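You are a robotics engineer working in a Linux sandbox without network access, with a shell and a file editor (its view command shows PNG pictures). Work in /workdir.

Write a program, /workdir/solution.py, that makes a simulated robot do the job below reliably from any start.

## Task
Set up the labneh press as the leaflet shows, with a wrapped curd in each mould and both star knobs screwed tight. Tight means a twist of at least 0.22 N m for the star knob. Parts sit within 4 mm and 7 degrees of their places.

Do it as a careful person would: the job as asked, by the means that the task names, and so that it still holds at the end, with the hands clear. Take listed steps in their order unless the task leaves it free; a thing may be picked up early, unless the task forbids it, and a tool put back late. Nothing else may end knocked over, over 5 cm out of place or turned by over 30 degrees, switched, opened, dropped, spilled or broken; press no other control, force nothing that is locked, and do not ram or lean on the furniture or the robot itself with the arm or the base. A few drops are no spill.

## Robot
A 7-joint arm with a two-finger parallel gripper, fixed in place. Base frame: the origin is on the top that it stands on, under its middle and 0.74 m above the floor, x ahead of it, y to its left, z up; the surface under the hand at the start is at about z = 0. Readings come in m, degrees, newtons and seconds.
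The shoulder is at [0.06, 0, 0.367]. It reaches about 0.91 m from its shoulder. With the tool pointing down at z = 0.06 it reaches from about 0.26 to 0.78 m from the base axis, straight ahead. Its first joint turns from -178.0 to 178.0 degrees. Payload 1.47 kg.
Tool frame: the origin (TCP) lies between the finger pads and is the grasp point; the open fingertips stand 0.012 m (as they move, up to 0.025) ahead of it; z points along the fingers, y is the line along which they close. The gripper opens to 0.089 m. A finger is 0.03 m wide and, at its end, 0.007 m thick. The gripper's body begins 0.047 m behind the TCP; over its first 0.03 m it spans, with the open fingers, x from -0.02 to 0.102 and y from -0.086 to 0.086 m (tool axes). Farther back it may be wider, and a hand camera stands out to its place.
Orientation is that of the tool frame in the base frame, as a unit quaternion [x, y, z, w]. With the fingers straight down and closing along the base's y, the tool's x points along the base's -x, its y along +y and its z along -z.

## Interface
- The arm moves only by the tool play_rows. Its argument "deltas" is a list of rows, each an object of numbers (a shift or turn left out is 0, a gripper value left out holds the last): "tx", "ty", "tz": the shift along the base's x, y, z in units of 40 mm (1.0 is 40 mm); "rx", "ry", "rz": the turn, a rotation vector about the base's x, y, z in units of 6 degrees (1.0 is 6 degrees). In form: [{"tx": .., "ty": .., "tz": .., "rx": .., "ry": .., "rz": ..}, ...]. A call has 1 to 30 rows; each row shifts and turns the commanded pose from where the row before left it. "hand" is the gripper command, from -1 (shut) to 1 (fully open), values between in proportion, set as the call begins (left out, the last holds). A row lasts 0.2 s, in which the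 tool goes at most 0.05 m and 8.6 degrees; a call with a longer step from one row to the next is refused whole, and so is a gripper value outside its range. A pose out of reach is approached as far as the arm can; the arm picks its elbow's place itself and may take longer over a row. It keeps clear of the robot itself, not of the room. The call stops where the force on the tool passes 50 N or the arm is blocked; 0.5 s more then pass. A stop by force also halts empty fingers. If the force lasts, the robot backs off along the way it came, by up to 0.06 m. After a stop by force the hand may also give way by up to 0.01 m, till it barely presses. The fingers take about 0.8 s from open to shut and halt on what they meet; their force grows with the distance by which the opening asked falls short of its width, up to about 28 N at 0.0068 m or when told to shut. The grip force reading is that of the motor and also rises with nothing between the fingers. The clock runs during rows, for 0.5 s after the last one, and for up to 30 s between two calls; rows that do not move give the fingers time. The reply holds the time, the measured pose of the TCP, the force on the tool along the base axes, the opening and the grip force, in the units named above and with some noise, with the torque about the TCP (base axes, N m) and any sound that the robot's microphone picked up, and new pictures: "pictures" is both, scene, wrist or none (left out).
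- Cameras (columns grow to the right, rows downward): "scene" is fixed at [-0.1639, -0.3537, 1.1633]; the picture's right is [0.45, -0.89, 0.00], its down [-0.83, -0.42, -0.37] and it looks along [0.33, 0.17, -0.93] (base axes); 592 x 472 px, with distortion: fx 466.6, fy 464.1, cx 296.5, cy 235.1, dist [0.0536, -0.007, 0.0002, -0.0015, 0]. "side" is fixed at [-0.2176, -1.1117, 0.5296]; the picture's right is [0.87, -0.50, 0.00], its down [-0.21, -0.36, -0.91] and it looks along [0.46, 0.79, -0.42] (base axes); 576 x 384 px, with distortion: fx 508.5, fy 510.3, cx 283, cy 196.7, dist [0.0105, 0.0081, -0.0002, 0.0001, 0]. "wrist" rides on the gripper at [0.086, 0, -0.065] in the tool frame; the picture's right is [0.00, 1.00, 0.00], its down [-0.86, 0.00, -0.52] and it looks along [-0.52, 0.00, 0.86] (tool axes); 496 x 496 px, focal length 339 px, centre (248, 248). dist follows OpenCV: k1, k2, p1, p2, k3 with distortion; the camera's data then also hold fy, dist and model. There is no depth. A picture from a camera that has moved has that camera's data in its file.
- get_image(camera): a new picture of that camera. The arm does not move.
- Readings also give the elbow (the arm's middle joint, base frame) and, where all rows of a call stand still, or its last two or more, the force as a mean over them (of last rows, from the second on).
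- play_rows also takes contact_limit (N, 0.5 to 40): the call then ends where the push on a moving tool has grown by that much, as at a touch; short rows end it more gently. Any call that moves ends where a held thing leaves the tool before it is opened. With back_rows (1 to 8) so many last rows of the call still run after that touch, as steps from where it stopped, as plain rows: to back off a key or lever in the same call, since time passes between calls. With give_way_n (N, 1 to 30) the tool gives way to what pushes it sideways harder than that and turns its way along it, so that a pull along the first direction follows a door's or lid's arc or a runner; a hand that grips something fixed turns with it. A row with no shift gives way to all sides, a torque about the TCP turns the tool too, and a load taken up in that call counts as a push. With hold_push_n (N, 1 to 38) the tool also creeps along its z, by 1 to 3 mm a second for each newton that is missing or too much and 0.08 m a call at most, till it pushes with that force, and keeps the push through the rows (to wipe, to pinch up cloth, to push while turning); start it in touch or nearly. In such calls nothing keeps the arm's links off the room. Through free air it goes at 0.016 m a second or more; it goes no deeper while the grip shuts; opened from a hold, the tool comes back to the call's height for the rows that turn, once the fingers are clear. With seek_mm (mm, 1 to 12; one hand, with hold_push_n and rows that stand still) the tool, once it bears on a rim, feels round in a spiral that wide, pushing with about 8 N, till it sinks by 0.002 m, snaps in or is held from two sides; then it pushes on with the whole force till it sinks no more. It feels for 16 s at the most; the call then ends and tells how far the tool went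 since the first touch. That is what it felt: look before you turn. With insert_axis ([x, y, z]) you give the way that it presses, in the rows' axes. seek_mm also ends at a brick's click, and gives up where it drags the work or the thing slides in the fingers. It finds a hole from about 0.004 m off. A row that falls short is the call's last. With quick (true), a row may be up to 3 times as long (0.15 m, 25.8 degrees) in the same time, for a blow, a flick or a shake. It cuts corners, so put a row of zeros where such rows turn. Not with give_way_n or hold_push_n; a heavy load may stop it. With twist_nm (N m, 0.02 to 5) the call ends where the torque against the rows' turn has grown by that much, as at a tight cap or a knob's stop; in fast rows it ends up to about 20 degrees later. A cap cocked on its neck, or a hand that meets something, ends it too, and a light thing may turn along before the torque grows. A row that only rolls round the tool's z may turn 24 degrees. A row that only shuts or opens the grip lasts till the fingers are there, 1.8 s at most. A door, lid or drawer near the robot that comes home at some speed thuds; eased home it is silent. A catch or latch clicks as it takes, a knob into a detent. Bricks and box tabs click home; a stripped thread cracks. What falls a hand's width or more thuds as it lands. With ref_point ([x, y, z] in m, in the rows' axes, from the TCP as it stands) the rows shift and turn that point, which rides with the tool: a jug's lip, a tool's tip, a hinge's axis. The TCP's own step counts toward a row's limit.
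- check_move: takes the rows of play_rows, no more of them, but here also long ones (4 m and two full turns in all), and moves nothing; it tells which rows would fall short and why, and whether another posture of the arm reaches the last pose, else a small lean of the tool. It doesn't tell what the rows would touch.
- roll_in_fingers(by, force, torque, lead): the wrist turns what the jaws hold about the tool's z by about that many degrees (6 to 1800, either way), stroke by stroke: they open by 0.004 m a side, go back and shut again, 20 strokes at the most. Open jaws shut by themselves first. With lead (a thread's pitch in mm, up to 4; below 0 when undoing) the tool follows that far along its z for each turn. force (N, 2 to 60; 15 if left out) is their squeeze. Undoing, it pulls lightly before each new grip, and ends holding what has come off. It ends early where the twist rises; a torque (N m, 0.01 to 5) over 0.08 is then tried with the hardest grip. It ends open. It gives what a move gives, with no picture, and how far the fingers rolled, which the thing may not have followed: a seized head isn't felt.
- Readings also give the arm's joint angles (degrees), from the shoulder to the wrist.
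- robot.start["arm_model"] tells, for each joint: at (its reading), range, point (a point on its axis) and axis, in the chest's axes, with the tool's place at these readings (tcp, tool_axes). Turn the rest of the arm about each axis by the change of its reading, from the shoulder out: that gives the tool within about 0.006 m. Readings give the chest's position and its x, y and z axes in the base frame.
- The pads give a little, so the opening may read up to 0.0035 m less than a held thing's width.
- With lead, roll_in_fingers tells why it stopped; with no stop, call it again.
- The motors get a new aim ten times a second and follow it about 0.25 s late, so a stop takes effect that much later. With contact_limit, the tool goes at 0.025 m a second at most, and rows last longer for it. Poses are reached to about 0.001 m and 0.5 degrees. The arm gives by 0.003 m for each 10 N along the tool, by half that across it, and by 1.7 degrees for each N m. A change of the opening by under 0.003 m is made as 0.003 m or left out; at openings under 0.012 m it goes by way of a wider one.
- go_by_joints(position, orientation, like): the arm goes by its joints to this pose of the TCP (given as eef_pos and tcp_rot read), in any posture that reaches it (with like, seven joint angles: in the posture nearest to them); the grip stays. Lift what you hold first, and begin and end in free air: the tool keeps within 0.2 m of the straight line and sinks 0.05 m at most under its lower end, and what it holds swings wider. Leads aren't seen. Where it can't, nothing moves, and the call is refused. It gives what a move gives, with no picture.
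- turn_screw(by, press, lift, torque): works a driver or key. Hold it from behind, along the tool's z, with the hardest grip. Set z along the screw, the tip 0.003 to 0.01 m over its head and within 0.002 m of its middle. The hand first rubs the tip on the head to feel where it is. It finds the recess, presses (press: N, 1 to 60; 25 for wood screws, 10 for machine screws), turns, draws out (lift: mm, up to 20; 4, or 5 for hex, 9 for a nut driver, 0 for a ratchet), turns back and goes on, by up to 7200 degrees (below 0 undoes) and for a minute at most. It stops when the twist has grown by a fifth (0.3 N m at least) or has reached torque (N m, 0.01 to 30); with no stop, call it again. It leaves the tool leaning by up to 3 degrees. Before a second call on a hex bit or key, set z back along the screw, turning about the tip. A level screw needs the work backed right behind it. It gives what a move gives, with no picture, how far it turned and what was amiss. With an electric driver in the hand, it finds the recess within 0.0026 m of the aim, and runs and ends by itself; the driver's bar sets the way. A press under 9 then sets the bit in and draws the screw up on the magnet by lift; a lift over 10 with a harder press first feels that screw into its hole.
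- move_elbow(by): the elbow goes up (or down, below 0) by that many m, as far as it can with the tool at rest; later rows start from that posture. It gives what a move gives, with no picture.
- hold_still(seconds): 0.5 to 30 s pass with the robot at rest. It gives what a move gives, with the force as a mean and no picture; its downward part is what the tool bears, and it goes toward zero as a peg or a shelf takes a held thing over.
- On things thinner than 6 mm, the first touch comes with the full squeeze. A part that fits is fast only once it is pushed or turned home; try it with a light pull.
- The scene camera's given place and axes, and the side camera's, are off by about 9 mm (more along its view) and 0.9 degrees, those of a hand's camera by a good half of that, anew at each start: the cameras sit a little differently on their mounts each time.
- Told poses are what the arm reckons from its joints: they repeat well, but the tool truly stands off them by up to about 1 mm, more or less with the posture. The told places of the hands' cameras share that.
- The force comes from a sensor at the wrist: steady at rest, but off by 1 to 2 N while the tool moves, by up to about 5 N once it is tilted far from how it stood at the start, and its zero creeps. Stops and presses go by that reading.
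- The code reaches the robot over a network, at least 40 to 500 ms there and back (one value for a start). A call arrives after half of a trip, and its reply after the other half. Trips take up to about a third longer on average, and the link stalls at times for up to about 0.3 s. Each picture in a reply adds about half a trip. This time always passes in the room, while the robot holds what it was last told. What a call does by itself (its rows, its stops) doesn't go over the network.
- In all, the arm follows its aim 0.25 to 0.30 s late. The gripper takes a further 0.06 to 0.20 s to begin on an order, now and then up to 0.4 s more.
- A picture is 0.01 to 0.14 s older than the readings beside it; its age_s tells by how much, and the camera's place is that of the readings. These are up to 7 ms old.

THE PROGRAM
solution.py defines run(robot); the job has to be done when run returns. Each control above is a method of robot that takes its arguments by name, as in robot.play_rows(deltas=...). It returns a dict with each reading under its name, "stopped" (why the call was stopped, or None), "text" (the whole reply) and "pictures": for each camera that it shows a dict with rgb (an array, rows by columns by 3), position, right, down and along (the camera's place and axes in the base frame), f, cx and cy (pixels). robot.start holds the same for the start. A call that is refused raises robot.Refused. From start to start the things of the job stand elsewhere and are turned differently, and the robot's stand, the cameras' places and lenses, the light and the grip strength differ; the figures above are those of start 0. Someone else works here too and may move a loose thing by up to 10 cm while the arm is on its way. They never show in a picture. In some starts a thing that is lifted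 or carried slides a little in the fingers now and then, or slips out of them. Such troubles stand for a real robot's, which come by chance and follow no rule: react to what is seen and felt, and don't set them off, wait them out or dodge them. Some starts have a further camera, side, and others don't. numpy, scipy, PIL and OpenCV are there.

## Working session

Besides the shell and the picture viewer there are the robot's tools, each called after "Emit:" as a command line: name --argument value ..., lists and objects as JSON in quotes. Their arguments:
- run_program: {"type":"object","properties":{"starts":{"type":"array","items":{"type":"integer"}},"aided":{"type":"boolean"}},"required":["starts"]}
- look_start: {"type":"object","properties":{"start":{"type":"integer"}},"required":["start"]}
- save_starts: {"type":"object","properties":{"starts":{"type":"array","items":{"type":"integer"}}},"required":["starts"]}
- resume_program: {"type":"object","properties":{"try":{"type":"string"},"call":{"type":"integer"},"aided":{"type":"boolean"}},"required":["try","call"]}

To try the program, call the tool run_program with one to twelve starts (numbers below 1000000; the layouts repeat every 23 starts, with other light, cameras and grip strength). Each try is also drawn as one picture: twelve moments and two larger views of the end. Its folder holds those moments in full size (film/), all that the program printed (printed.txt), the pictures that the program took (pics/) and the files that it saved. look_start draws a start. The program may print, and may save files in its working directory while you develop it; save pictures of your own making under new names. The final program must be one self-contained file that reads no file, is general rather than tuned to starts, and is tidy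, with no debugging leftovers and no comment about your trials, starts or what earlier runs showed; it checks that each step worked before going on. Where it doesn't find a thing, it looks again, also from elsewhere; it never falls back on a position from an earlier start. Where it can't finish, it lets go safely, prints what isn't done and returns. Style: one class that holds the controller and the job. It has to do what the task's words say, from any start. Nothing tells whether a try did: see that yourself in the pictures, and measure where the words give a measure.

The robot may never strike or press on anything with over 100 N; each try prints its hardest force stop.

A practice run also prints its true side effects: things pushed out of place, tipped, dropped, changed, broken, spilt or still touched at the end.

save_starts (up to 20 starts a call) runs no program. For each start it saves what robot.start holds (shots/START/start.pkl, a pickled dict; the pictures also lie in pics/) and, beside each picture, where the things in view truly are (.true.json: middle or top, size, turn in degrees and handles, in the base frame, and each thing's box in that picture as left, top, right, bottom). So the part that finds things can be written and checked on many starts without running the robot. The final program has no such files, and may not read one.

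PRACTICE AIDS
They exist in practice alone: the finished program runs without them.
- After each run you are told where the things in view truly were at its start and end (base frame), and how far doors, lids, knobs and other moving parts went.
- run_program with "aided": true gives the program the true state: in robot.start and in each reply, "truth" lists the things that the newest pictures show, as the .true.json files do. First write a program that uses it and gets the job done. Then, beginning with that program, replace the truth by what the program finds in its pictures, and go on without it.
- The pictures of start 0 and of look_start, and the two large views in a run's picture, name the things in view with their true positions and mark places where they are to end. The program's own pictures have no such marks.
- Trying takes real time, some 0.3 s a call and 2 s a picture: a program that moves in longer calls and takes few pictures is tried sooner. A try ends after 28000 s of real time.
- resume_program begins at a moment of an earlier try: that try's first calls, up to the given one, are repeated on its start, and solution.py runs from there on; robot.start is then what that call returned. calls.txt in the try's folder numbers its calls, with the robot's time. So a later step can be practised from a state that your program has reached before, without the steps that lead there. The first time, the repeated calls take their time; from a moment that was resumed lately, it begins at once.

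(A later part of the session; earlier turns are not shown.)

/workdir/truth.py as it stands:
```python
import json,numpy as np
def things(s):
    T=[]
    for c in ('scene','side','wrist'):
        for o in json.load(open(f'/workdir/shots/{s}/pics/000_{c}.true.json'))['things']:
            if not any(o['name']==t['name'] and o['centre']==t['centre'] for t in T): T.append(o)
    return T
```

```bash
cd /workdir && grep -v '^  #' runs/020_start2/log.txt | cut -c1-150 | head -50; for s in 1 2 3 6; do echo; grep 'bias' runs/018_start$s/log.txt | cut -c1-80; done
```

```text
A [-87. -36.  -5. 154.  29.  50. -26.] [  0.35 -79.52   0.33  -2.27  21.63 -18.9 ] 
A [-85. -33.  -8. 151.  60.  41. -54.] [  0.42 -78.97   0.4    0.23  32.29 -42.38] 
A [-80. -31. -12. 147.  90.  31. -82.] [  0.47 -84.22   0.46   0.8   34.71 -62.12] 
A [-80. -30. -12. 145. 105.  26. -94.] [  0.48 -87.47   0.47  -1.71  31.4  -69.  ] 
B [-85. -30.  -8. 146. 102.  -1. -89.] [   0.46 -102.96    0.43   -4.59   12.21  -61.69] 
B [-81. -30. -11. 146. 103. -31. -92.] [   0.42 -118.28    0.43   -4.84   -5.    -57.52] 
C [ -65.  -26.  -24.  140.  129.  -37. -118.] [   0.39 -112.46    0.36   -5.01   -4.31  -40.1 ] 
C [ -47.  -24.  -39.  136.  146.  -45. -137.] [   0.34 -104.3     0.32   -4.07   -2.1   -23.21] 
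C [ -28.  -22.  -55.  135.  154.  -52. -148.] [  0.29 -97.23   0.29  -1.71  -0.08  -8.45] 
True [ -20.  -13.  -63.  133.  165.  -54. -132.]
True [ -29.  -24.  -49.  156.  153.  -43. -113.]
True [  -6.  -26.  -69.  135.  151.  -58. -144.]
a [ -37.  -25.  -46.  138.  126.  -43. -118.] [   0.38 -107.74    0.32   -3.19   -4.56  -31.69] 
a [-55. -29. -32. 142.  94. -35. -86.] [   0.46 -113.38    0.42   -7.19   -2.76  -56.77] 
a [-58. -33. -28. 143.  78. -34. -73.] [   0.48 -113.27    0.5    -7.48    0.08  -69.61] 
b [-66. -31. -23. 142.  84.  -0. -77.] [  0.49 -97.69   0.48  -3.35  19.32 -64.82] 
b [-57. -34. -30. 143.  77.  28. -72.] [  0.47 -80.12   0.49   2.51  40.88 -60.06] 
c [-84. -33.  -8. 148.  54.  46. -49.] [  0.41 -76.12   0.42   1.97  33.26 -38.76] 
c [-96. -36.   3. 153.  29.  56. -26.] [  0.33 -79.93   0.33  -2.44  19.15 -14.83] 
c [-107.  -39.   14.  158.   10.   61.   -9.] [  0.27 -91.89   0.28   0.19  -0.24  -0.09] 
c [-107.  -39.   14.  158.   10.   61.   -8.] [  0.27 -92.05   0.28  -0.22  -0.24  -0.08] 
True [-106.  -39.   14.  159.   10.   59.   -9.]
A [-120.  -40.   27.  156.   -8.   48.    9.] [   0.33 -104.7     0.32    3.55  -21.07  -15.13] 
A [-132.  -44.   38.  154.  -20.   35.   22.] [   0.39 -106.52    0.38    2.23  -32.39  -32.68] 
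A [-139.  -48.   44.  154.  -26.   23.   31.] [   0.42 -103.82    0.42   -0.25  -37.16  -45.45] 
A [-142.  -51.   46.  154.  -27.   14.   34.] [   0.44 -100.4     0.45   -1.43  -37.81  -52.8 ] 
A [-140.  -52.   46.  154.  -27.   10.   36.] [  0.45 -97.69   0.46  -2.45 -36.99 -56.23] 
A [-138.  -51.   45.  154.  -26.    9.   36.] [  0.45 -95.79   0.47  -3.08 -35.58 -57.36] 
A [-138.  -51.   44.  154.  -26.    7.   36.] [  0.45 -94.56   0.47  -3.15 -34.34 -58.16] 
A [-137.  -50.   44.  154.  -26.    7.   36.] [  0.45 -93.62   0.46  -3.97 -34.35 -57.6 ] 
B [-136.  -50.   44.  154.  -25.  -23.   35.] [  0.48 -80.35   0.54   2.44 -24.46 -78.75] 
B [-135.  -49.   44.  154.  -24.  -35.   34.] [  0.47 -74.82   0.57   6.32 -19.68 -87.51] 
C [-128.  -34.   42.  154.  -36.  -31.   34.] [  0.49 -71.51   0.47   9.17  -8.47 -72.93] 
C [-116.  -24.   30.  153.  -54.  -27.   44.] [  0.48 -68.68   0.41   8.41  -0.65 -62.6 ] 
C [-104.  -19.   15.  148.  -87.  -25.   72.] [  0.46 -67.83   0.38   7.8    5.1  -53.69] 
C [-114.  -20.   20.  142. -119.  -32.  104.] [  0.41 -70.8    0.35   6.68   6.9  -42.94] 
C [-129.  -20.   31.  137. -140.  -40.  129.] [  0.36 -77.19   0.32   5.51   5.48 -28.49] 
C [-141.  -18.   43.  135. -156.  -48.  148.] [  0.31 -84.14   0.3    3.46   2.14 -14.35] 
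C [-148.  -15.   50.  134. -164.  -53.  160.] [  0.28 -88.7    0.28   0.89   0.55  -4.46] 
C [-151.  -12.   53.  134. -168.  -54.  165.] [  0.27 -90.04   0.27  -0.28   0.48  -0.65] 
True [-146.   -8.   49.  132. -172.  -53.  141.]
True [-143.  -18.   41.  155. -162.  -41.  124.]
True [-154.  -11.   56.  133. -169.  -53.  167.]
a [-138.  -15.   42.  136. -143.  -44.  139.] [  0.34 -75.11   0.29  -3.23   8.16 -20.29] 
a [-121.  -20.   28.  139. -118.  -35.  111.] [  0.42 -69.01   0.36   0.78   7.22 -42.78] 
a [-112.  -27.   19.  143.  -90.  -28.   81.] [  0.47 -69.01   0.45   5.78   2.85 -61.6 ] 
a [-114.  -31.   20.  145.  -75.  -28.   67.] [  0.48 -70.86   0.5    7.71  -0.06 -69.91] 
b [-106.  -29.   14.  144.  -80.    6.   70.] [  0.49 -86.18   0.47   3.58 -18.94 -62.05] 
b [-112.  -31.   18.  145.  -76.   36.   67.] [   0.46 -104.21    0.46   -0.06  -38.88  -55.23] 
c [-103.  -33.   10.  150.  -47.   46.   41.] [   0.4  -107.18    0.39    1.76  -31.1   -33.02] 

   bias [-0.56 -0.29 -0.6 ] [-0.    0.32 -0.22]
   bias [ 0.28 -1.24 -0.96] [-0.   -0.14  0.07]
   bias [ 0.46 -1.27 -0.9 ] [-0.   -0.3  -0.02]
   bias [-1.2  -1.31  1.05] [ 0.   -0.38 -0.02]
   bias [ 0.73 -1.31  0.07] [-0.   -0.28 -0.  ]
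   bias [-0.69 -1.27  0.5 ] [-0.   -0.71 -0.02]
   bias [-0.94 -1.25  0.32] [ 0.   -0.52 -0.03]
   bias [ 0.04 -1.26 -0.37] [ 0.    0.86 -0.01]
   bias [-0.   -1.16 -0.25] [-0.    1.76  0.01]
   bias [-0.61 -0.78  1.42] [-0.   -2.27 -0.28]
   bias [ 0.18 -1.22 -0.51] [ 0.    0.39 -0.  ]
   bias [-0.06 -1.22 -0.77] [ 0.    0.53 -0.  ]
   bias [ 0.06 -1.21 -0.33] [ 0.    0.88 -0.  ]
   bias [ 0.44 -1.23 -0.61] [0.   0.66 0.  ]
   bias [ 1.86 -1.2  -2.11] [-0.    0.08 -0.01]
   bias [ 2.12 -1.15 -2.08] [ 0.   -0.05  0.01]
   bias [ 0.62 -1.25 -1.23] [-0.   -0.82 -0.02]
   bias [-0.01 -0.31 -0.11] [ 0.    0.35 -0.04]

   bias [-0.01 -0.18 -0.03] [-0.    0.55  0.18]
   bias [ 0.38  0.33 -1.53] [-0.   -0.2   0.02]
   bias [ 0.08  0.34 -0.44] [0.   0.06 0.01]
   bias [-1.11  0.28  1.12] [-0.    0.16 -0.03]
   bias [-0.6   0.35  0.91] [-0.    1.05  0.02]
   bias [-0.15  0.17 -0.66] [-0.   -1.82  0.  ]
   bias [-0.28  0.44  0.3 ] [-0.   -0.37  0.  ]
   bias [0.14 0.33 0.01] [-0.    0.27  0.04]
   bias [-0.13  0.37 -0.21] [0.   0.21 0.  ]
   bias [-0.16  0.36 -0.37] [ 0.    0.81 -0.  ]
   bias [-0.22  0.36 -0.43] [ 0.    1.13 -0.  ]
   bias [-0.21  0.36 -0.16] [ 0.    0.93 -0.  ]
   bias [-0.32  0.3  -0.21] [ 0.    0.42 -0.  ]
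   bias [-0.03  0.33 -0.31] [ 0.    0.56 -0.  ]
   bias [-0.08  0.35 -0.29] [ 0.   0.2 -0. ]
   bias [-0.22  0.34 -0.49] [ 0.   0.4 -0. ]
   bias [ 0.07  0.36 -0.14] [ 0.    0.25 -0.  ]

   bias [-0.06  0.44 -0.28] [-0.    0.01 -0.2 ]
   bias [ 0.07  0.51 -0.29] [-0.    0.23 -0.07]
   bias [ 0.55 -0.11 -0.89] [-0.    0.17  0.03]
   bias [ 0.48 -0.07 -1.22] [ 0.    0.77 -0.16]
   bias [-0.14 -0.14 -1.09] [0.   0.32 0.19]
   bias [-0.56 -0.11 -0.22] [-0.   -0.68 -0.06]
   bias [-0.7  -0.09 -0.3 ] [-0.    0.66 -0.29]
   bias [-0.54 -0.19 -0.95] [ 0.    0.77 -0.06]
   bias [-0.83 -0.14  0.35] [-0.   -0.95 -0.08]
   bias [-0.55 -0.11 -0.6 ] [-0.   -0.18  0.01]
   bias [-0.12 -0.11  0.53] [0.   0.28 0.05]
   bias [-0.47 -0.15 -0.24] [-0.    1.   -0.16]
   bias [-0.37 -0.16 -0.91] [ 0.   -1.01 -0.04]
   bias [-0.86 -0.18 -0.23] [-0.    0.75 -0.27]
   bias [-0.34 -0.09  0.15] [-0.   -0.12 -0.05]
   bias [-0.26 -0.14 -0.9 ] [-0.    0.56 -0.18]
   bias [-0.1  -0.09 -0.42] [-0.   -0.7   0.09]
   bias [-0.38 -0.12 -0.52] [-0.    1.35 -0.11]
   bias [ 0.08 -0.15 -0.09] [ 0.   -0.17 -0.07]
   bias [-0.34 -0.07 -0.82] [-0.    0.53 -0.22]
   bias [ 0.1  -0.12 -0.2 ] [-0.   -0.24 -0.2 ]
   bias [-0.61 -0.06 -0.43] [-0.    0.59 -0.27]
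   bias [-0.08 -0.16 -0.63] [-0.   -0.8  -0.06]
   bias [-0.49 -0.16 -0.56] [-0.    1.34 -0.07]
   bias [-0.1  -0.15  1.02] [-0.    0.84 -0.06]
   bias [-0.64 -0.02 -0.71] [-0.    1.6  -0.32]
   bias [-0.77 -0.1  -0.57] [-0.   -1.05 -0.16]
   bias [ 0.16 -0.14 -0.64] [-0.   -0.41 -0.48]
   bias [ 0.31 -0.14  0.65] [ 0.    1.65 -0.09]

   bias [-0.39  0.3   0.02] [0.   0.13 0.05]
   bias [ 0.03 -0.22 -0.28] [ 0.   -0.13 -0.04]
   bias [ 0.16 -0.17 -0.21] [-0.   -0.17  0.03]
   bias [-2.23 -0.32  1.56] [-0.   -0.7  -0.03]
   bias [-1.68 -0.1   1.33] [-0.   -0.89  0.02]
   bias [-1.38 -0.28  1.49] [ 0.   -0.4  -0.01]
   bias [-1.68 -0.17  1.78] [-0.   -0.47  0.05]
   bias [ 0.07 -0.22 -0.13] [-0.    0.2  -0.01]
   bias [-0.39 -0.18  0.23] [-0.    0.66  0.  ]
   bias [-0.23 -0.2   0.02] [ 0.   -0.42 -0.01]
   bias [-0.18 -0.2  -0.  ] [-0.    0.25 -0.01]
   bias [-0.47 -0.21 -0.77] [0.   0.35 0.  ]
   bias [-0.46 -0.2   0.1 ] [0.   0.61 0.  ]
   bias [ 0.31 -0.1  -0.57] [ 0.   -0.92  0.01]
   bias [ 3.01 -0.19 -2.2 ] [ 0.    1.85 -0.01]
   bias [ 2.27 -0.06 -1.64] [ 0.   -0.03 -0.03]
```

```bash
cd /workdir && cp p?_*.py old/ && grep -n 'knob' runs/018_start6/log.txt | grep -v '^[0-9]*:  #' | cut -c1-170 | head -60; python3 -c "
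from truth import things
for o in things(6):
    if 'knob' in o['name'] or 'collar' in o['name']: print(o)
"
```

```text
67:found knob [ 0.3663 -0.4057 -0.    ] yaw 19.3 tilt 0.0 q 0.46 err [ 0.3  0.3 -0. ] true tilt 0 yaw 169.0
68:found knob [ 0.1983  0.0871 -0.    ] yaw -5.6 tilt 0.0 q 0.39 err [-0.7  0.1 -0. ] true tilt 0 yaw 85.0
524:==== install knob state 350
529:hover knob [ 0.3661 -0.4061 -0.    ] yaw 19.6 tilt 0.0 q 0.52 err [ 0.1 -0.1 -0. ] true tilt 0 yaw 169.0
535:held knob [ 0.3664 -0.4062  0.0006] yaw 19.8 tilt 0.8 q 0.69 err [ 0.6 -0.3  0.6] true tilt 0 yaw 169.0
542:held knob [0.5504 0.0098 0.1644] yaw 52.8 tilt 0.1 q 0.78 err [0.4 0.8 0.4] true tilt 1 yaw -158.0
555:placed knob [0.551  0.0094 0.1415] yaw 52.2 tilt 0.0 q 0.60 err [1.  0.4 0.5] true tilt 0 yaw -158.0
561:knob knob [0.5498 0.0095 0.1405] yaw 52.8 tilt 0.0 q 0.82 err [-0.2  0.5 -0.5] true tilt 0 yaw -158.0
600:knob knob [0.5498 0.0096 0.1371] yaw -127.8 tilt 0.0 q 0.80 err [-0.2  0.6  0.1] true tilt 0 yaw 22.0
605:knob knob [0.5498 0.0096 0.137 ] yaw -127.9 tilt 0.0 q 0.88 err [-0.2  0.6  0. ] true tilt 0 yaw 22.0
636:knob knob [0.5497 0.0095 0.1337] yaw -21.9 tilt 0.0 q 0.80 err [-0.3  1.5  0.7] true tilt 0 yaw 128.0
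637:==== install knob state 443
644:hover knob [ 0.1987  0.0872 -0.    ] yaw -5.0 tilt 0.0 q 0.47 err [-0.3  0.2 -0. ] true tilt 0 yaw 85.0
650:held knob [0.2021 0.0864 0.0016] yaw -4.8 tilt 2.0 q 0.51 err [ 2.7 -0.5  1.6] true tilt 1 yaw 85.0
656:held knob [0.1986 0.0866 0.046 ] yaw -4.8 tilt 2.1 q 0.60 err [ 1.  -0.3 -0.1] true tilt 1 yaw 85.0
671:study knob [0.3054 0.2524 0.0085] yaw 175.6 tilt 53.4 q 0.02 err [ 18.8 -19.3   4. ] true tilt 0 yaw 41.0
681:hover knob [ 0.3016  0.2554 -0.    ] yaw 46.6 tilt 0.0 q 0.00 err [ 22.6 -20.6  -0. ] true tilt 0 yaw 41.0
682:TROUBLE the knob is not where it was
695:candidate knob [ 0.2788  0.2766 -0.    ] yaw 11.2 tilt 0.0 q 0.55 err [-0.2  0.6 -0. ] true tilt 0 yaw 41.0
705:study knob [0.2788 0.2766 0.    ] yaw 11.3 tilt 0.0 q 0.59 err [-0.2  0.6  0. ] true tilt 0 yaw 41.0
713:hover knob [0.2787 0.2766 0.    ] yaw 11.0 tilt 0.0 q 0.55 err [-0.3  0.6  0. ] true tilt 0 yaw 41.0
719:held knob [0.2796 0.2787 0.0017] yaw 11.0 tilt 0.3 q 0.59 err [0.6 2.8 1.7] true tilt 0 yaw 41.0
726:held knob [0.3502 0.036  0.1637] yaw -51.9 tilt 0.6 q 0.64 err [-0.9  0.  -1.3] true tilt 0 yaw -22.0
739:placed knob [0.3515 0.0355 0.1415] yaw -51.9 tilt 0.0 q 0.48 err [-0.5  0.5 -0.5] true tilt 0 yaw -22.0
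745:knob knob [0.3518 0.0357 0.1423] yaw -52.0 tilt 0.0 q 0.85 err [-0.2  0.7  0.3] true tilt 0 yaw -22.0
784:knob knob [0.3517 0.0357 0.1382] yaw 127.2 tilt 0.0 q 0.81 err [-0.3  0.7  0.2] true tilt 0 yaw 157.0
789:knob knob [0.3518 0.0358 0.1381] yaw 127.3 tilt 0.0 q 0.90 err [-0.2  0.8  0.1] true tilt 0 yaw 157.0
809:knob knob [0.3518 0.0359 0.1369] yaw 128.6 tilt 0.0 q 0.83 err [-0.2  0.9 -0.1] true tilt 0 yaw 158.0
814:knob knob [0.3516 0.036  0.1373] yaw 128.6 tilt 0.0 q 0.92 err [-0.4  1.   0.3] true tilt 0 yaw 158.0
824:knob knob [0.3518 0.0359 0.1371] yaw 125.5 tilt 0.0 q 0.78 err [-0.2  0.9  0.1] true tilt 0 yaw 155.0
829:knob knob [0.3513 0.0356 0.1369] yaw 125.1 tilt 0.0 q 0.89 err [-0.7  0.6 -0.1] true tilt 0 yaw 155.0
837:knob knob [0.3512 0.0356 0.137 ] yaw 119.1 tilt 0.0 q 0.83 err [-0.8  0.6 -0. ] true tilt 0 yaw 149.0
842:knob knob [0.351  0.0356 0.1367] yaw 118.9 tilt 0.0 q 0.87 err [-1.   0.6 -0.3] true tilt 0 yaw 149.0
852:knob knob [0.3509 0.0357 0.1367] yaw 115.9 tilt 0.0 q 0.83 err [-1.1  0.7 -0.3] true tilt 0 yaw 145.0
857:knob knob [0.3511 0.0357 0.1368] yaw 115.6 tilt 0.0 q 0.89 err [-0.9  0.7 -0.2] true tilt 0 yaw 145.0
867:knob knob [0.3511 0.0356 0.1369] yaw 112.0 tilt 0.0 q 0.84 err [-0.9  0.6 -0.1] true tilt 0 yaw 141.0
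872:knob knob [0.3513 0.0357 0.1369] yaw 111.5 tilt 0.0 q 0.88 err [-0.7  0.7 -0.1] true tilt 0 yaw 141.0
880:knob knob [0.3511 0.0357 0.1369] yaw 109.1 tilt 0.0 q 0.82 err [-0.9  0.7  0.9] true tilt 0 yaw 139.0
885:knob knob [0.351  0.0356 0.137 ] yaw 109.1 tilt 0.0 q 0.89 err [-1.   0.6  1. ] true tilt 0 yaw 139.0
895:knob knob [0.3513 0.0356 0.1369] yaw 106.8 tilt 0.0 q 0.83 err [-0.7  0.6  0.9] true tilt 0 yaw 136.0
900:knob knob [0.351  0.0356 0.137 ] yaw 106.5 tilt 0.0 q 0.86 err [-1.   0.6  1. ] true tilt 0 yaw 136.0
908:knob knob [0.351  0.0356 0.1369] yaw 104.0 tilt 0.0 q 0.82 err [-1.   0.6  0.9] true tilt 0 yaw 134.0
913:knob knob [0.3511 0.0357 0.1371] yaw 103.8 tilt 0.0 q 0.83 err [-0.9  0.7  1.1] true tilt 0 yaw 134.0
921:knob knob [0.3511 0.0358 0.137 ] yaw 102.2 tilt 0.0 q 0.81 err [-0.9  0.8  1. ] true tilt 0 yaw 132.0
922:TROUBLE a knob does not go down its rod
926:candidate knob [0.3511 0.0358 0.137 ] yaw 102.2 tilt 0.0 q 1.00 err [-0.9  0.8  1. ] true tilt 0 yaw 132.0
936:study knob [0.3514 0.0352 0.1358] yaw -17.8 tilt 0.0 q 0.60 err [-0.6  0.2 -0.2] true tilt 0 yaw 132.0
941:knob knob [0.3512 0.0355 0.1364] yaw -18.0 tilt 0.0 q 0.83 err [-0.8  0.5  0.4] true tilt 0 yaw 132.0
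951:knob knob [0.3511 0.0357 0.137 ] yaw -19.9 tilt 0.0 q 0.82 err [-0.9  0.7  1. ] true tilt 0 yaw 130.0
956:knob knob [0.3512 0.0357 0.1371] yaw -20.2 tilt 0.0 q 0.82 err [-0.8  0.7  1.1] true tilt 0 yaw 130.0
966:knob knob [0.3509 0.0357 0.1368] yaw -22.8 tilt 0.0 q 0.76 err [-1.1  0.7  0.8] true tilt 0 yaw 126.0
971:knob knob [0.5495 0.0095 0.1333] yaw -17.6 tilt 0.0 q 0.87 err [-0.5  0.5  0.3] true tilt 0 yaw 132.0
980:knob knob [0.5493 0.0097 0.1338] yaw -19.6 tilt 0.0 q 0.79 err [-0.7  0.7  0.8] true tilt 0 yaw 130.0
{'name': 'thrust collar', 'centre': [0.514, -0.243, 0.005], 'size': [0.022, 0.022, 0.01], 'yaw': -169.0, 'tilt': 0, 'foot_top_z': [0.0, 0.01], 'box': [244, 404, 253, 412]}
{'name': 'thrust collar', 'centre': [0.201, -0.038, 0.005], 'size': [0.022, 0.022, 0.01], 'yaw': -175.0, 'tilt': 0, 'foot_top_z': [0.0, 0.01], 'box': [215, 267, 224, 276]}
{'name': 'star knob', 'centre': [0.199, 0.087, 0.011], 'size': [0.036, 0.036, 0.022], 'yaw': 85.0, 'tilt': 0, 'foot_top_z': [0.0, 0.022], 'box': [243, 231, 257, 245]}
{'name': 'star knob', 'centre': [0.366, -0.406, 0.011], 'size': [0.036, 0.036, 0.022], 'yaw': 169.0, 'tilt': 0, 'foot_top_z': [0.0, 0.022], 'box': [154, 409, 169, 425]}
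```

```bash
cd /workdir && for s in 1 2 3 6; do echo "== $s"; grep -E 'supports|   slide|^held' runs/018_start$s/log.txt | awk '/supports/{s=$2" "$3" "$4} /^held/{h=$2; e=$0; sub(/.*err/,"err",e)} /slide/{print h, s, $0, e}' | sed -E 's/ +/ /g; s/true tilt/T/; s/yaw.*//' | cut -c1-130; done
```

```text
== 1
tray 0.35 0.76 0.8 slide [-0.2 -0.32 1.21] [-0. 0.22 -0.46] err [ 1.3 0.1 -0.7] T 1 
mould 0.96 0.96 0.96 slide [-0.01 -0.02 -0.14] [-0. -0.1 0.04] err [-0.9 1.3 -0.1] T 0 
mould 0.88 0.89 0.89 slide [ 0.06 -0.02 -0.06] [-0. 0.01 -0.03] err [-0.5 1.4 0.7] T 1 
curd 0.8 0.86 0.64 slide [-0.02 -0.08 0.17] [ 0. 0.68 -0. ] err [0.2 1.1 0.2] T 0 
curd 0.87 0.82 0.82 slide [-0.01 -0.07 -0.09] [-0. -0.48 -0.01] err [-1.3 2. 0.4] T 21 
curd 0.74 0.87 0.87 slide [-0.07 -0.01 0.25] [-0. 1.2 0. ] err [-0.4 0.4 -0.3] T 0 
plunger 0.83 0.89 0.89 slide [ 0.48 -0.04 -0.39] [0. 1.33 0. ] err [0.1 0.8 0.7] T 1 
plunger 0.77 0.81 0.81 slide [ 0.06 0.05 -0.03] [-0. 0.44 -0. ] err [0. 0.3 0.3] T 0 
bar 0.57 0.65 0.65 slide [ 0.38 -0.02 -0.46] [-0. 0.55 -0.15] err [0.3 0.2 0.5] T 0 
collar 0.96 0.94 0.94 slide [-0.11 -0.08 0.09] [-0. 0.51 0. ] err [-0.6 1.3 -0.3] T 0 
collar 0.0 1.0 1.0 slide [-0.61 -0.14 -2.31] [-0. -0.19 0. ] err [-0.7 -0. -1.1] T 56 
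collar 0.0 0.0 0.0 slide [-0. -0. -0.] [-0. 0. 0.] err [-1.3 0.4 -0.4] T 0 
collar 0.0 0.0 0.0 slide [ 0. -0. -0.] [ 0. -0. -0.] err [-1.5 0.8 0. ] T 0 
collar 0.97 0.97 0.97 slide [-0.2 -0.04 0.18] [0. 0.12 0. ] err [-1.2 -0.8 0.1] T 0 
knob 0.76 0.83 0.83 slide [ 0.01 -0.07 0.02] [-0. 0.41 -0.03] err [-0.5 1.5 -0.9] T 0 
knob 0.25 0.25 0.5 slide [-6.27 0.15 13.68] [-0. 10.26 0. ] err [ -6.5 4.8 -14.5] T 0 
knob 0.0 0.0 0.0 slide [0. 0. 0.] [ 0. -0. 0.] err [ -9.3 6.3 -12.2] T 10 
knob 0.0 0.0 0.0 slide [-0. -0. -0.] [-0. 0. 0.] err [ -8.8 6.2 -12.5] T 10 
knob 0.43 0.52 0.52 slide [0.01 0.04 0.24] [-0. 0.82 0.04] err [-0.6 0.9 -0.9] T 1 
knob 0.32 0.71 0.0 slide [-0.16 -0.54 -0.49] [ 0. 0.5 -0.06] err [-0. 0.5 0.9] T 0 
== 2
tray 0.52 0.79 0.79 slide [-0.09 -0.08 1.29] [0. 0.11 0.06] err [ 0. -0.4 0.1] T 1 
mould 0.92 0.91 0.91 slide [-0.06 0.03 0.03] [ 0. -0.02 0.02] err [ 0.1 0.4 -1. ] T 0 
mould 0.82 0.82 0.82 slide [ 0.06 -0.06 -0.24] [-0. -0.09 0.02] err [0. 0. 0.4] T 0 
curd 0.82 0.83 0.83 slide [-0.14 0. 0.14] [ 0. -0.3 -0.02] err [-0.4 -0.4 0.9] T 0 
curd 0.85 0.85 0.55 slide [ 0.26 0.11 -0.72] [-0. -0.27 0.02] err [-0.1 -0.3 0.8] T 0 
plunger 0.82 0.86 0.53 slide [0.18 0.2 0.54] [-0. 2.45 -0. ] err [-0.3 1.2 -0.8] T 0 
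plunger 0.74 0.84 0.84 slide [ 0.61 -0.07 -0.96] [0. 0.57 0.01] err [-0.1 -0.6 0.7] T 1 
bar 0.7 0.8 0.8 slide [-0.04 0.18 0.66] [-0. 0.22 -0.03] err [-0.7 -0. -1. ] T 0 
collar 1.0 1.0 1.0 slide [-0.34 0.02 0.39] [-0. 0.36 0. ] err [-0.3 0.8 0.2] T 0 
collar 1.0 1.0 1.0 slide [-0.6 -0.03 0.61] [ 0. -0.31 0. ] err [-0.1 -0.1 -1.2] T 56 
collar 0.97 0.97 0.97 slide [-0.57 0. 0.6 ] [ 0. -0.13 -0. ] err [-0.8 -0.3 -0.5] T 57 
collar 0.94 0.94 0.94 slide [-0.44 0.02 0.45] [-0. -0.12 0. ] err [-0.3 0. -0.3] T 56 
collar 0.94 0.94 0.94 slide [-0.52 0.04 0.51] [-0. -0.1 0. ] err [-0.5 0.5 -1. ] T 56 
collar 0.94 0.94 0.94 slide [-0.44 0.03 0.46] [ 0. 0.06 -0. ] err [-0.6 -0.3 -0.7] T 56 
collar 0.98 0.97 0.97 slide [-0.39 0.02 0.43] [ 0. -0.04 0. ] err [-0.2 -0.4 -1. ] T 56 
collar 0.95 0.92 0.92 slide [-0.49 0.03 0.54] [ 0. 0.06 -0. ] err [-0.2 -0.1 -0.5] T 56 
collar 0.97 0.98 0.98 slide [-0.31 0.01 0.35] [-0. 0.27 -0. ] err [ 0.2 0.4 -0.7] T 56 
== 3
tray 0.43 0.85 0.86 slide [-0.15 0.05 1.39] [0. 0.3 0.26] err [-0.1 -0.5 -0.7] T 1 
tray 0.87 0.88 0.88 slide [-0.01 0.01 0.12] [-0. 0.06 0.02] err [-0.1 -0.5 -0.8] T 1 
tray 0.48 0.89 0.89 slide [-0.16 -0.01 1.24] [0. 0.18 0.14] err [-0.1 -0.1 0. ] T 0 
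mould 0.95 0.94 0.94 slide [-0. 0.01 -0.03] [-0. -0.02 0.01] err [-0.3 -1.1 -0.3] T 0 
mould 0.9 0.92 0.92 slide [-0.15 0.03 0.39] [-0. 0.58 -0.09] err [ 0.4 -0.8 -0.8] T 0 
mould 0.94 0.91 0.91 slide [ 0.39 -0.01 -0.92] [-0. -0.3 -0.03] err [ 0. -0.5 1.4] T 0 
mould 0.73 0.72 0.59 slide [ 0.03 0.02 -0. ] [ 0. 0.01 -0.02] err [-0.1 0.7 0.1] T 90 
mould 0.84 0.92 0.92 slide [-0.08 -0.03 -0.22] [-0. 0.37 -0.12] err [-0.4 -0.2 0.4] T 0 
mould 0.87 0.9 0.9 slide [ 0.12 0.07 -0.09] [ 0. -0.53 -0.22] err [-0.4 -0.8 0. ] T 0 
mould 0.92 0.94 0.94 slide [-0.05 -0.04 0.02] [-0. -0.08 -0.05] err [-1. -0.3 0.9] T 90 
mould 0.94 0.94 0.94 slide [ 0.28 -0. -1.02] [-0. 0.23 0.03] err [ 0.5 -0.3 0.9] T 0 
mould 0.77 0.78 0.67 slide [ 0.02 -0.02 -0.01] [-0. 0.01 0.03] err [0.1 0.7 1.1] T 90 
mould 0.81 0.89 0.89 slide [ 0.06 -0.06 -0.47] [-0. 0.35 -0.14] err [ 0. -0.6 0.8] T 0 
mould 0.79 0.79 0.67 slide [ 0.02 0.02 -0.01] [ 0. 0.01 -0.02] err [ 0.2 -0.1 -0.7] T 90 
mould 0.14 0.89 0.88 slide [ 3.72 -0.07 -0.28] [-0. -2.05 -0.06] err [2.3 0.5 2.3] T 0 
mould 0.8 0.81 0.71 slide [ 0.02 0. -0. ] [-0. 0. 0.02] err [-0.5 0.5 0.8] T 90 
mould 0.9 0.97 0.97 slide [-0.09 -0.03 -0.16] [ 0. 0.43 -0.08] err [-0.8 -0.2 0.2] T 0 
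mould 0.79 0.78 0.65 slide [ 0.05 -0.03 -0.02] [0. 0.02 0.02] err [ 0.3 -0. 0.9] T 90 
mould 0.86 0.89 0.89 slide [ 0.16 -0.01 -0.28] [ 0. -0.36 -0.18] err [-0.2 -0.6 0.9] T 0 
mould 0.79 0.78 0.68 slide [ 0.06 0. -0.02] [ 0. 0.03 -0.01] err [-0.4 0.8 0.8] T 91 
mould 0.83 0.87 0.87 slide [-0.31 -0.02 0.04] [-0. 1.03 -0.07] err [ 0.1 -0.7 0.7] T 0 
mould 0.79 0.79 0.66 slide [ 0.03 0.04 -0. ] [ 0. 0.02 -0.07] err [0.4 0.8 1. ] T 90 
mould 0.93 0.93 0.93 slide [-0.24 0.04 0.06] [-0. 0.54 -0.11] err [-0.2 -0.9 1.1] T 0 
mould 0.8 0.81 0.67 slide [0. 0.02 0.01] [ 0. 0.01 -0.01] err [0.6 0.2 0.1] T 90 
mould 0.83 0.92 0.92 slide [-0.02 -0.03 -0.25] [-0. 0.34 -0.12] err [-0.6 -1. 0.6] T 0 
mould 0.75 0.76 0.66 slide [0.03 0.01 0.01] [ 0. 0.03 -0.01] err [0.1 0.6 1. ] T 90 
mould 0.84 0.92 0.92 slide [ 0.17 -0.01 -0.37] [ 0. -0.2 -0.12] err [-0.6 -0.4 0.6] T 0 
mould 0.61 0.61 0.61 slide [-0.24 0.03 0.16] [-0. -0.02 -0.04] err [ 2.3 -1.8 0.4] T 90 
mould 0.85 0.95 0.93 slide [-0.21 0.02 0.32] [-0. 0.32 -0.18] err [ 0.4 -0.2 -0.2] T 180 
mould 0.6 0.61 0.53 slide [-0.02 -0.05 0.03] [ 0. -0. -0.12] err [0.9 0. 1.3] T 90 
== 6
tray 0.45 0.71 0.72 slide [-0.14 0.24 1.3 ] [-0. 0.43 -0.12] err [ 1.1 0.6 -0.2] T 2 
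mould 0.95 0.93 0.93 slide [-0.05 0.03 -0.04] [ 0. -0.06 -0.03] err [-0.2 -0. -0.1] T 0 
mould 0.92 0.9 0.9 slide [-0.05 -0.04 0.04] [-0. -0.02 0.02] err [-0.4 -0.1 -0. ] T 0 
curd 0.89 0.91 0.91 slide [-0.22 -0.01 0.1 ] [ 0. -0.45 -0.02] err [ 0.7 0.1 -0.2] T 0 
curd 0.88 0.88 0.88 slide [-0.06 -0.03 -0.05] [-0. -0.27 0.05] err [ 0. -0. 0.9] T 0 
curd 0.29 0.38 0.89 slide [-0.26 0.22 4.93] [-0. -1.09 -0.01] err [ 0. 0. -0.1] T 1 
curd 0.86 0.85 0.85 slide [-0.02 -0.03 0.03] [-0. -0.19 0.04] err [0.3 0.3 0.7] T 1 
plunger 0.89 0.9 0.54 slide [0.18 0.11 0.14] [ 0. 1.13 -0. ] err [-0.8 0.6 -0.7] T 0 
plunger 0.79 0.77 0.77 slide [ 0.6 -0.06 -0.93] [-0. 0.27 -0. ] err [0.3 0.5 0.1] T 0 
bar 0.77 0.8 0.8 slide [-0.1 0.05 -0.03] [ 0. -0.02 -0.06] err [ 0.4 0.6 -0.2] T 1 
collar 1.0 1.0 1.0 slide [-0.4 -0.03 0.35] [-0. -0. -0.01] err [-0.5 0.5 -0.2] T 0 
collar 0.0 1.0 1.0 slide [-0.5 -0.03 -2.06] [ 0. 0.21 -0. ] err [ 0.1 -0. -1.7] T 0 
collar 0.99 0.99 0.99 slide [-0.38 -0. 0.18] [ 0. -0.41 -0. ] err [0.3 0.8 0.1] T 1 
knob 0.75 0.78 0.78 slide [ 0.15 0.01 -0.1 ] [ 0. 0.19 -0.01] err [0.4 0.8 0.4] T 1 
knob 0.52 0.6 0.61 slide [ 0.15 0. -0.47] [ 0. -1.99 -0.01] err [ 1. -0.3 -0.1] T 1 
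knob 0.55 0.64 0.64 slide [-1.05 -0.08 0.81] [ 0. 0.49 -0.02] err [-0.9 0. -1.3] T 0 
```

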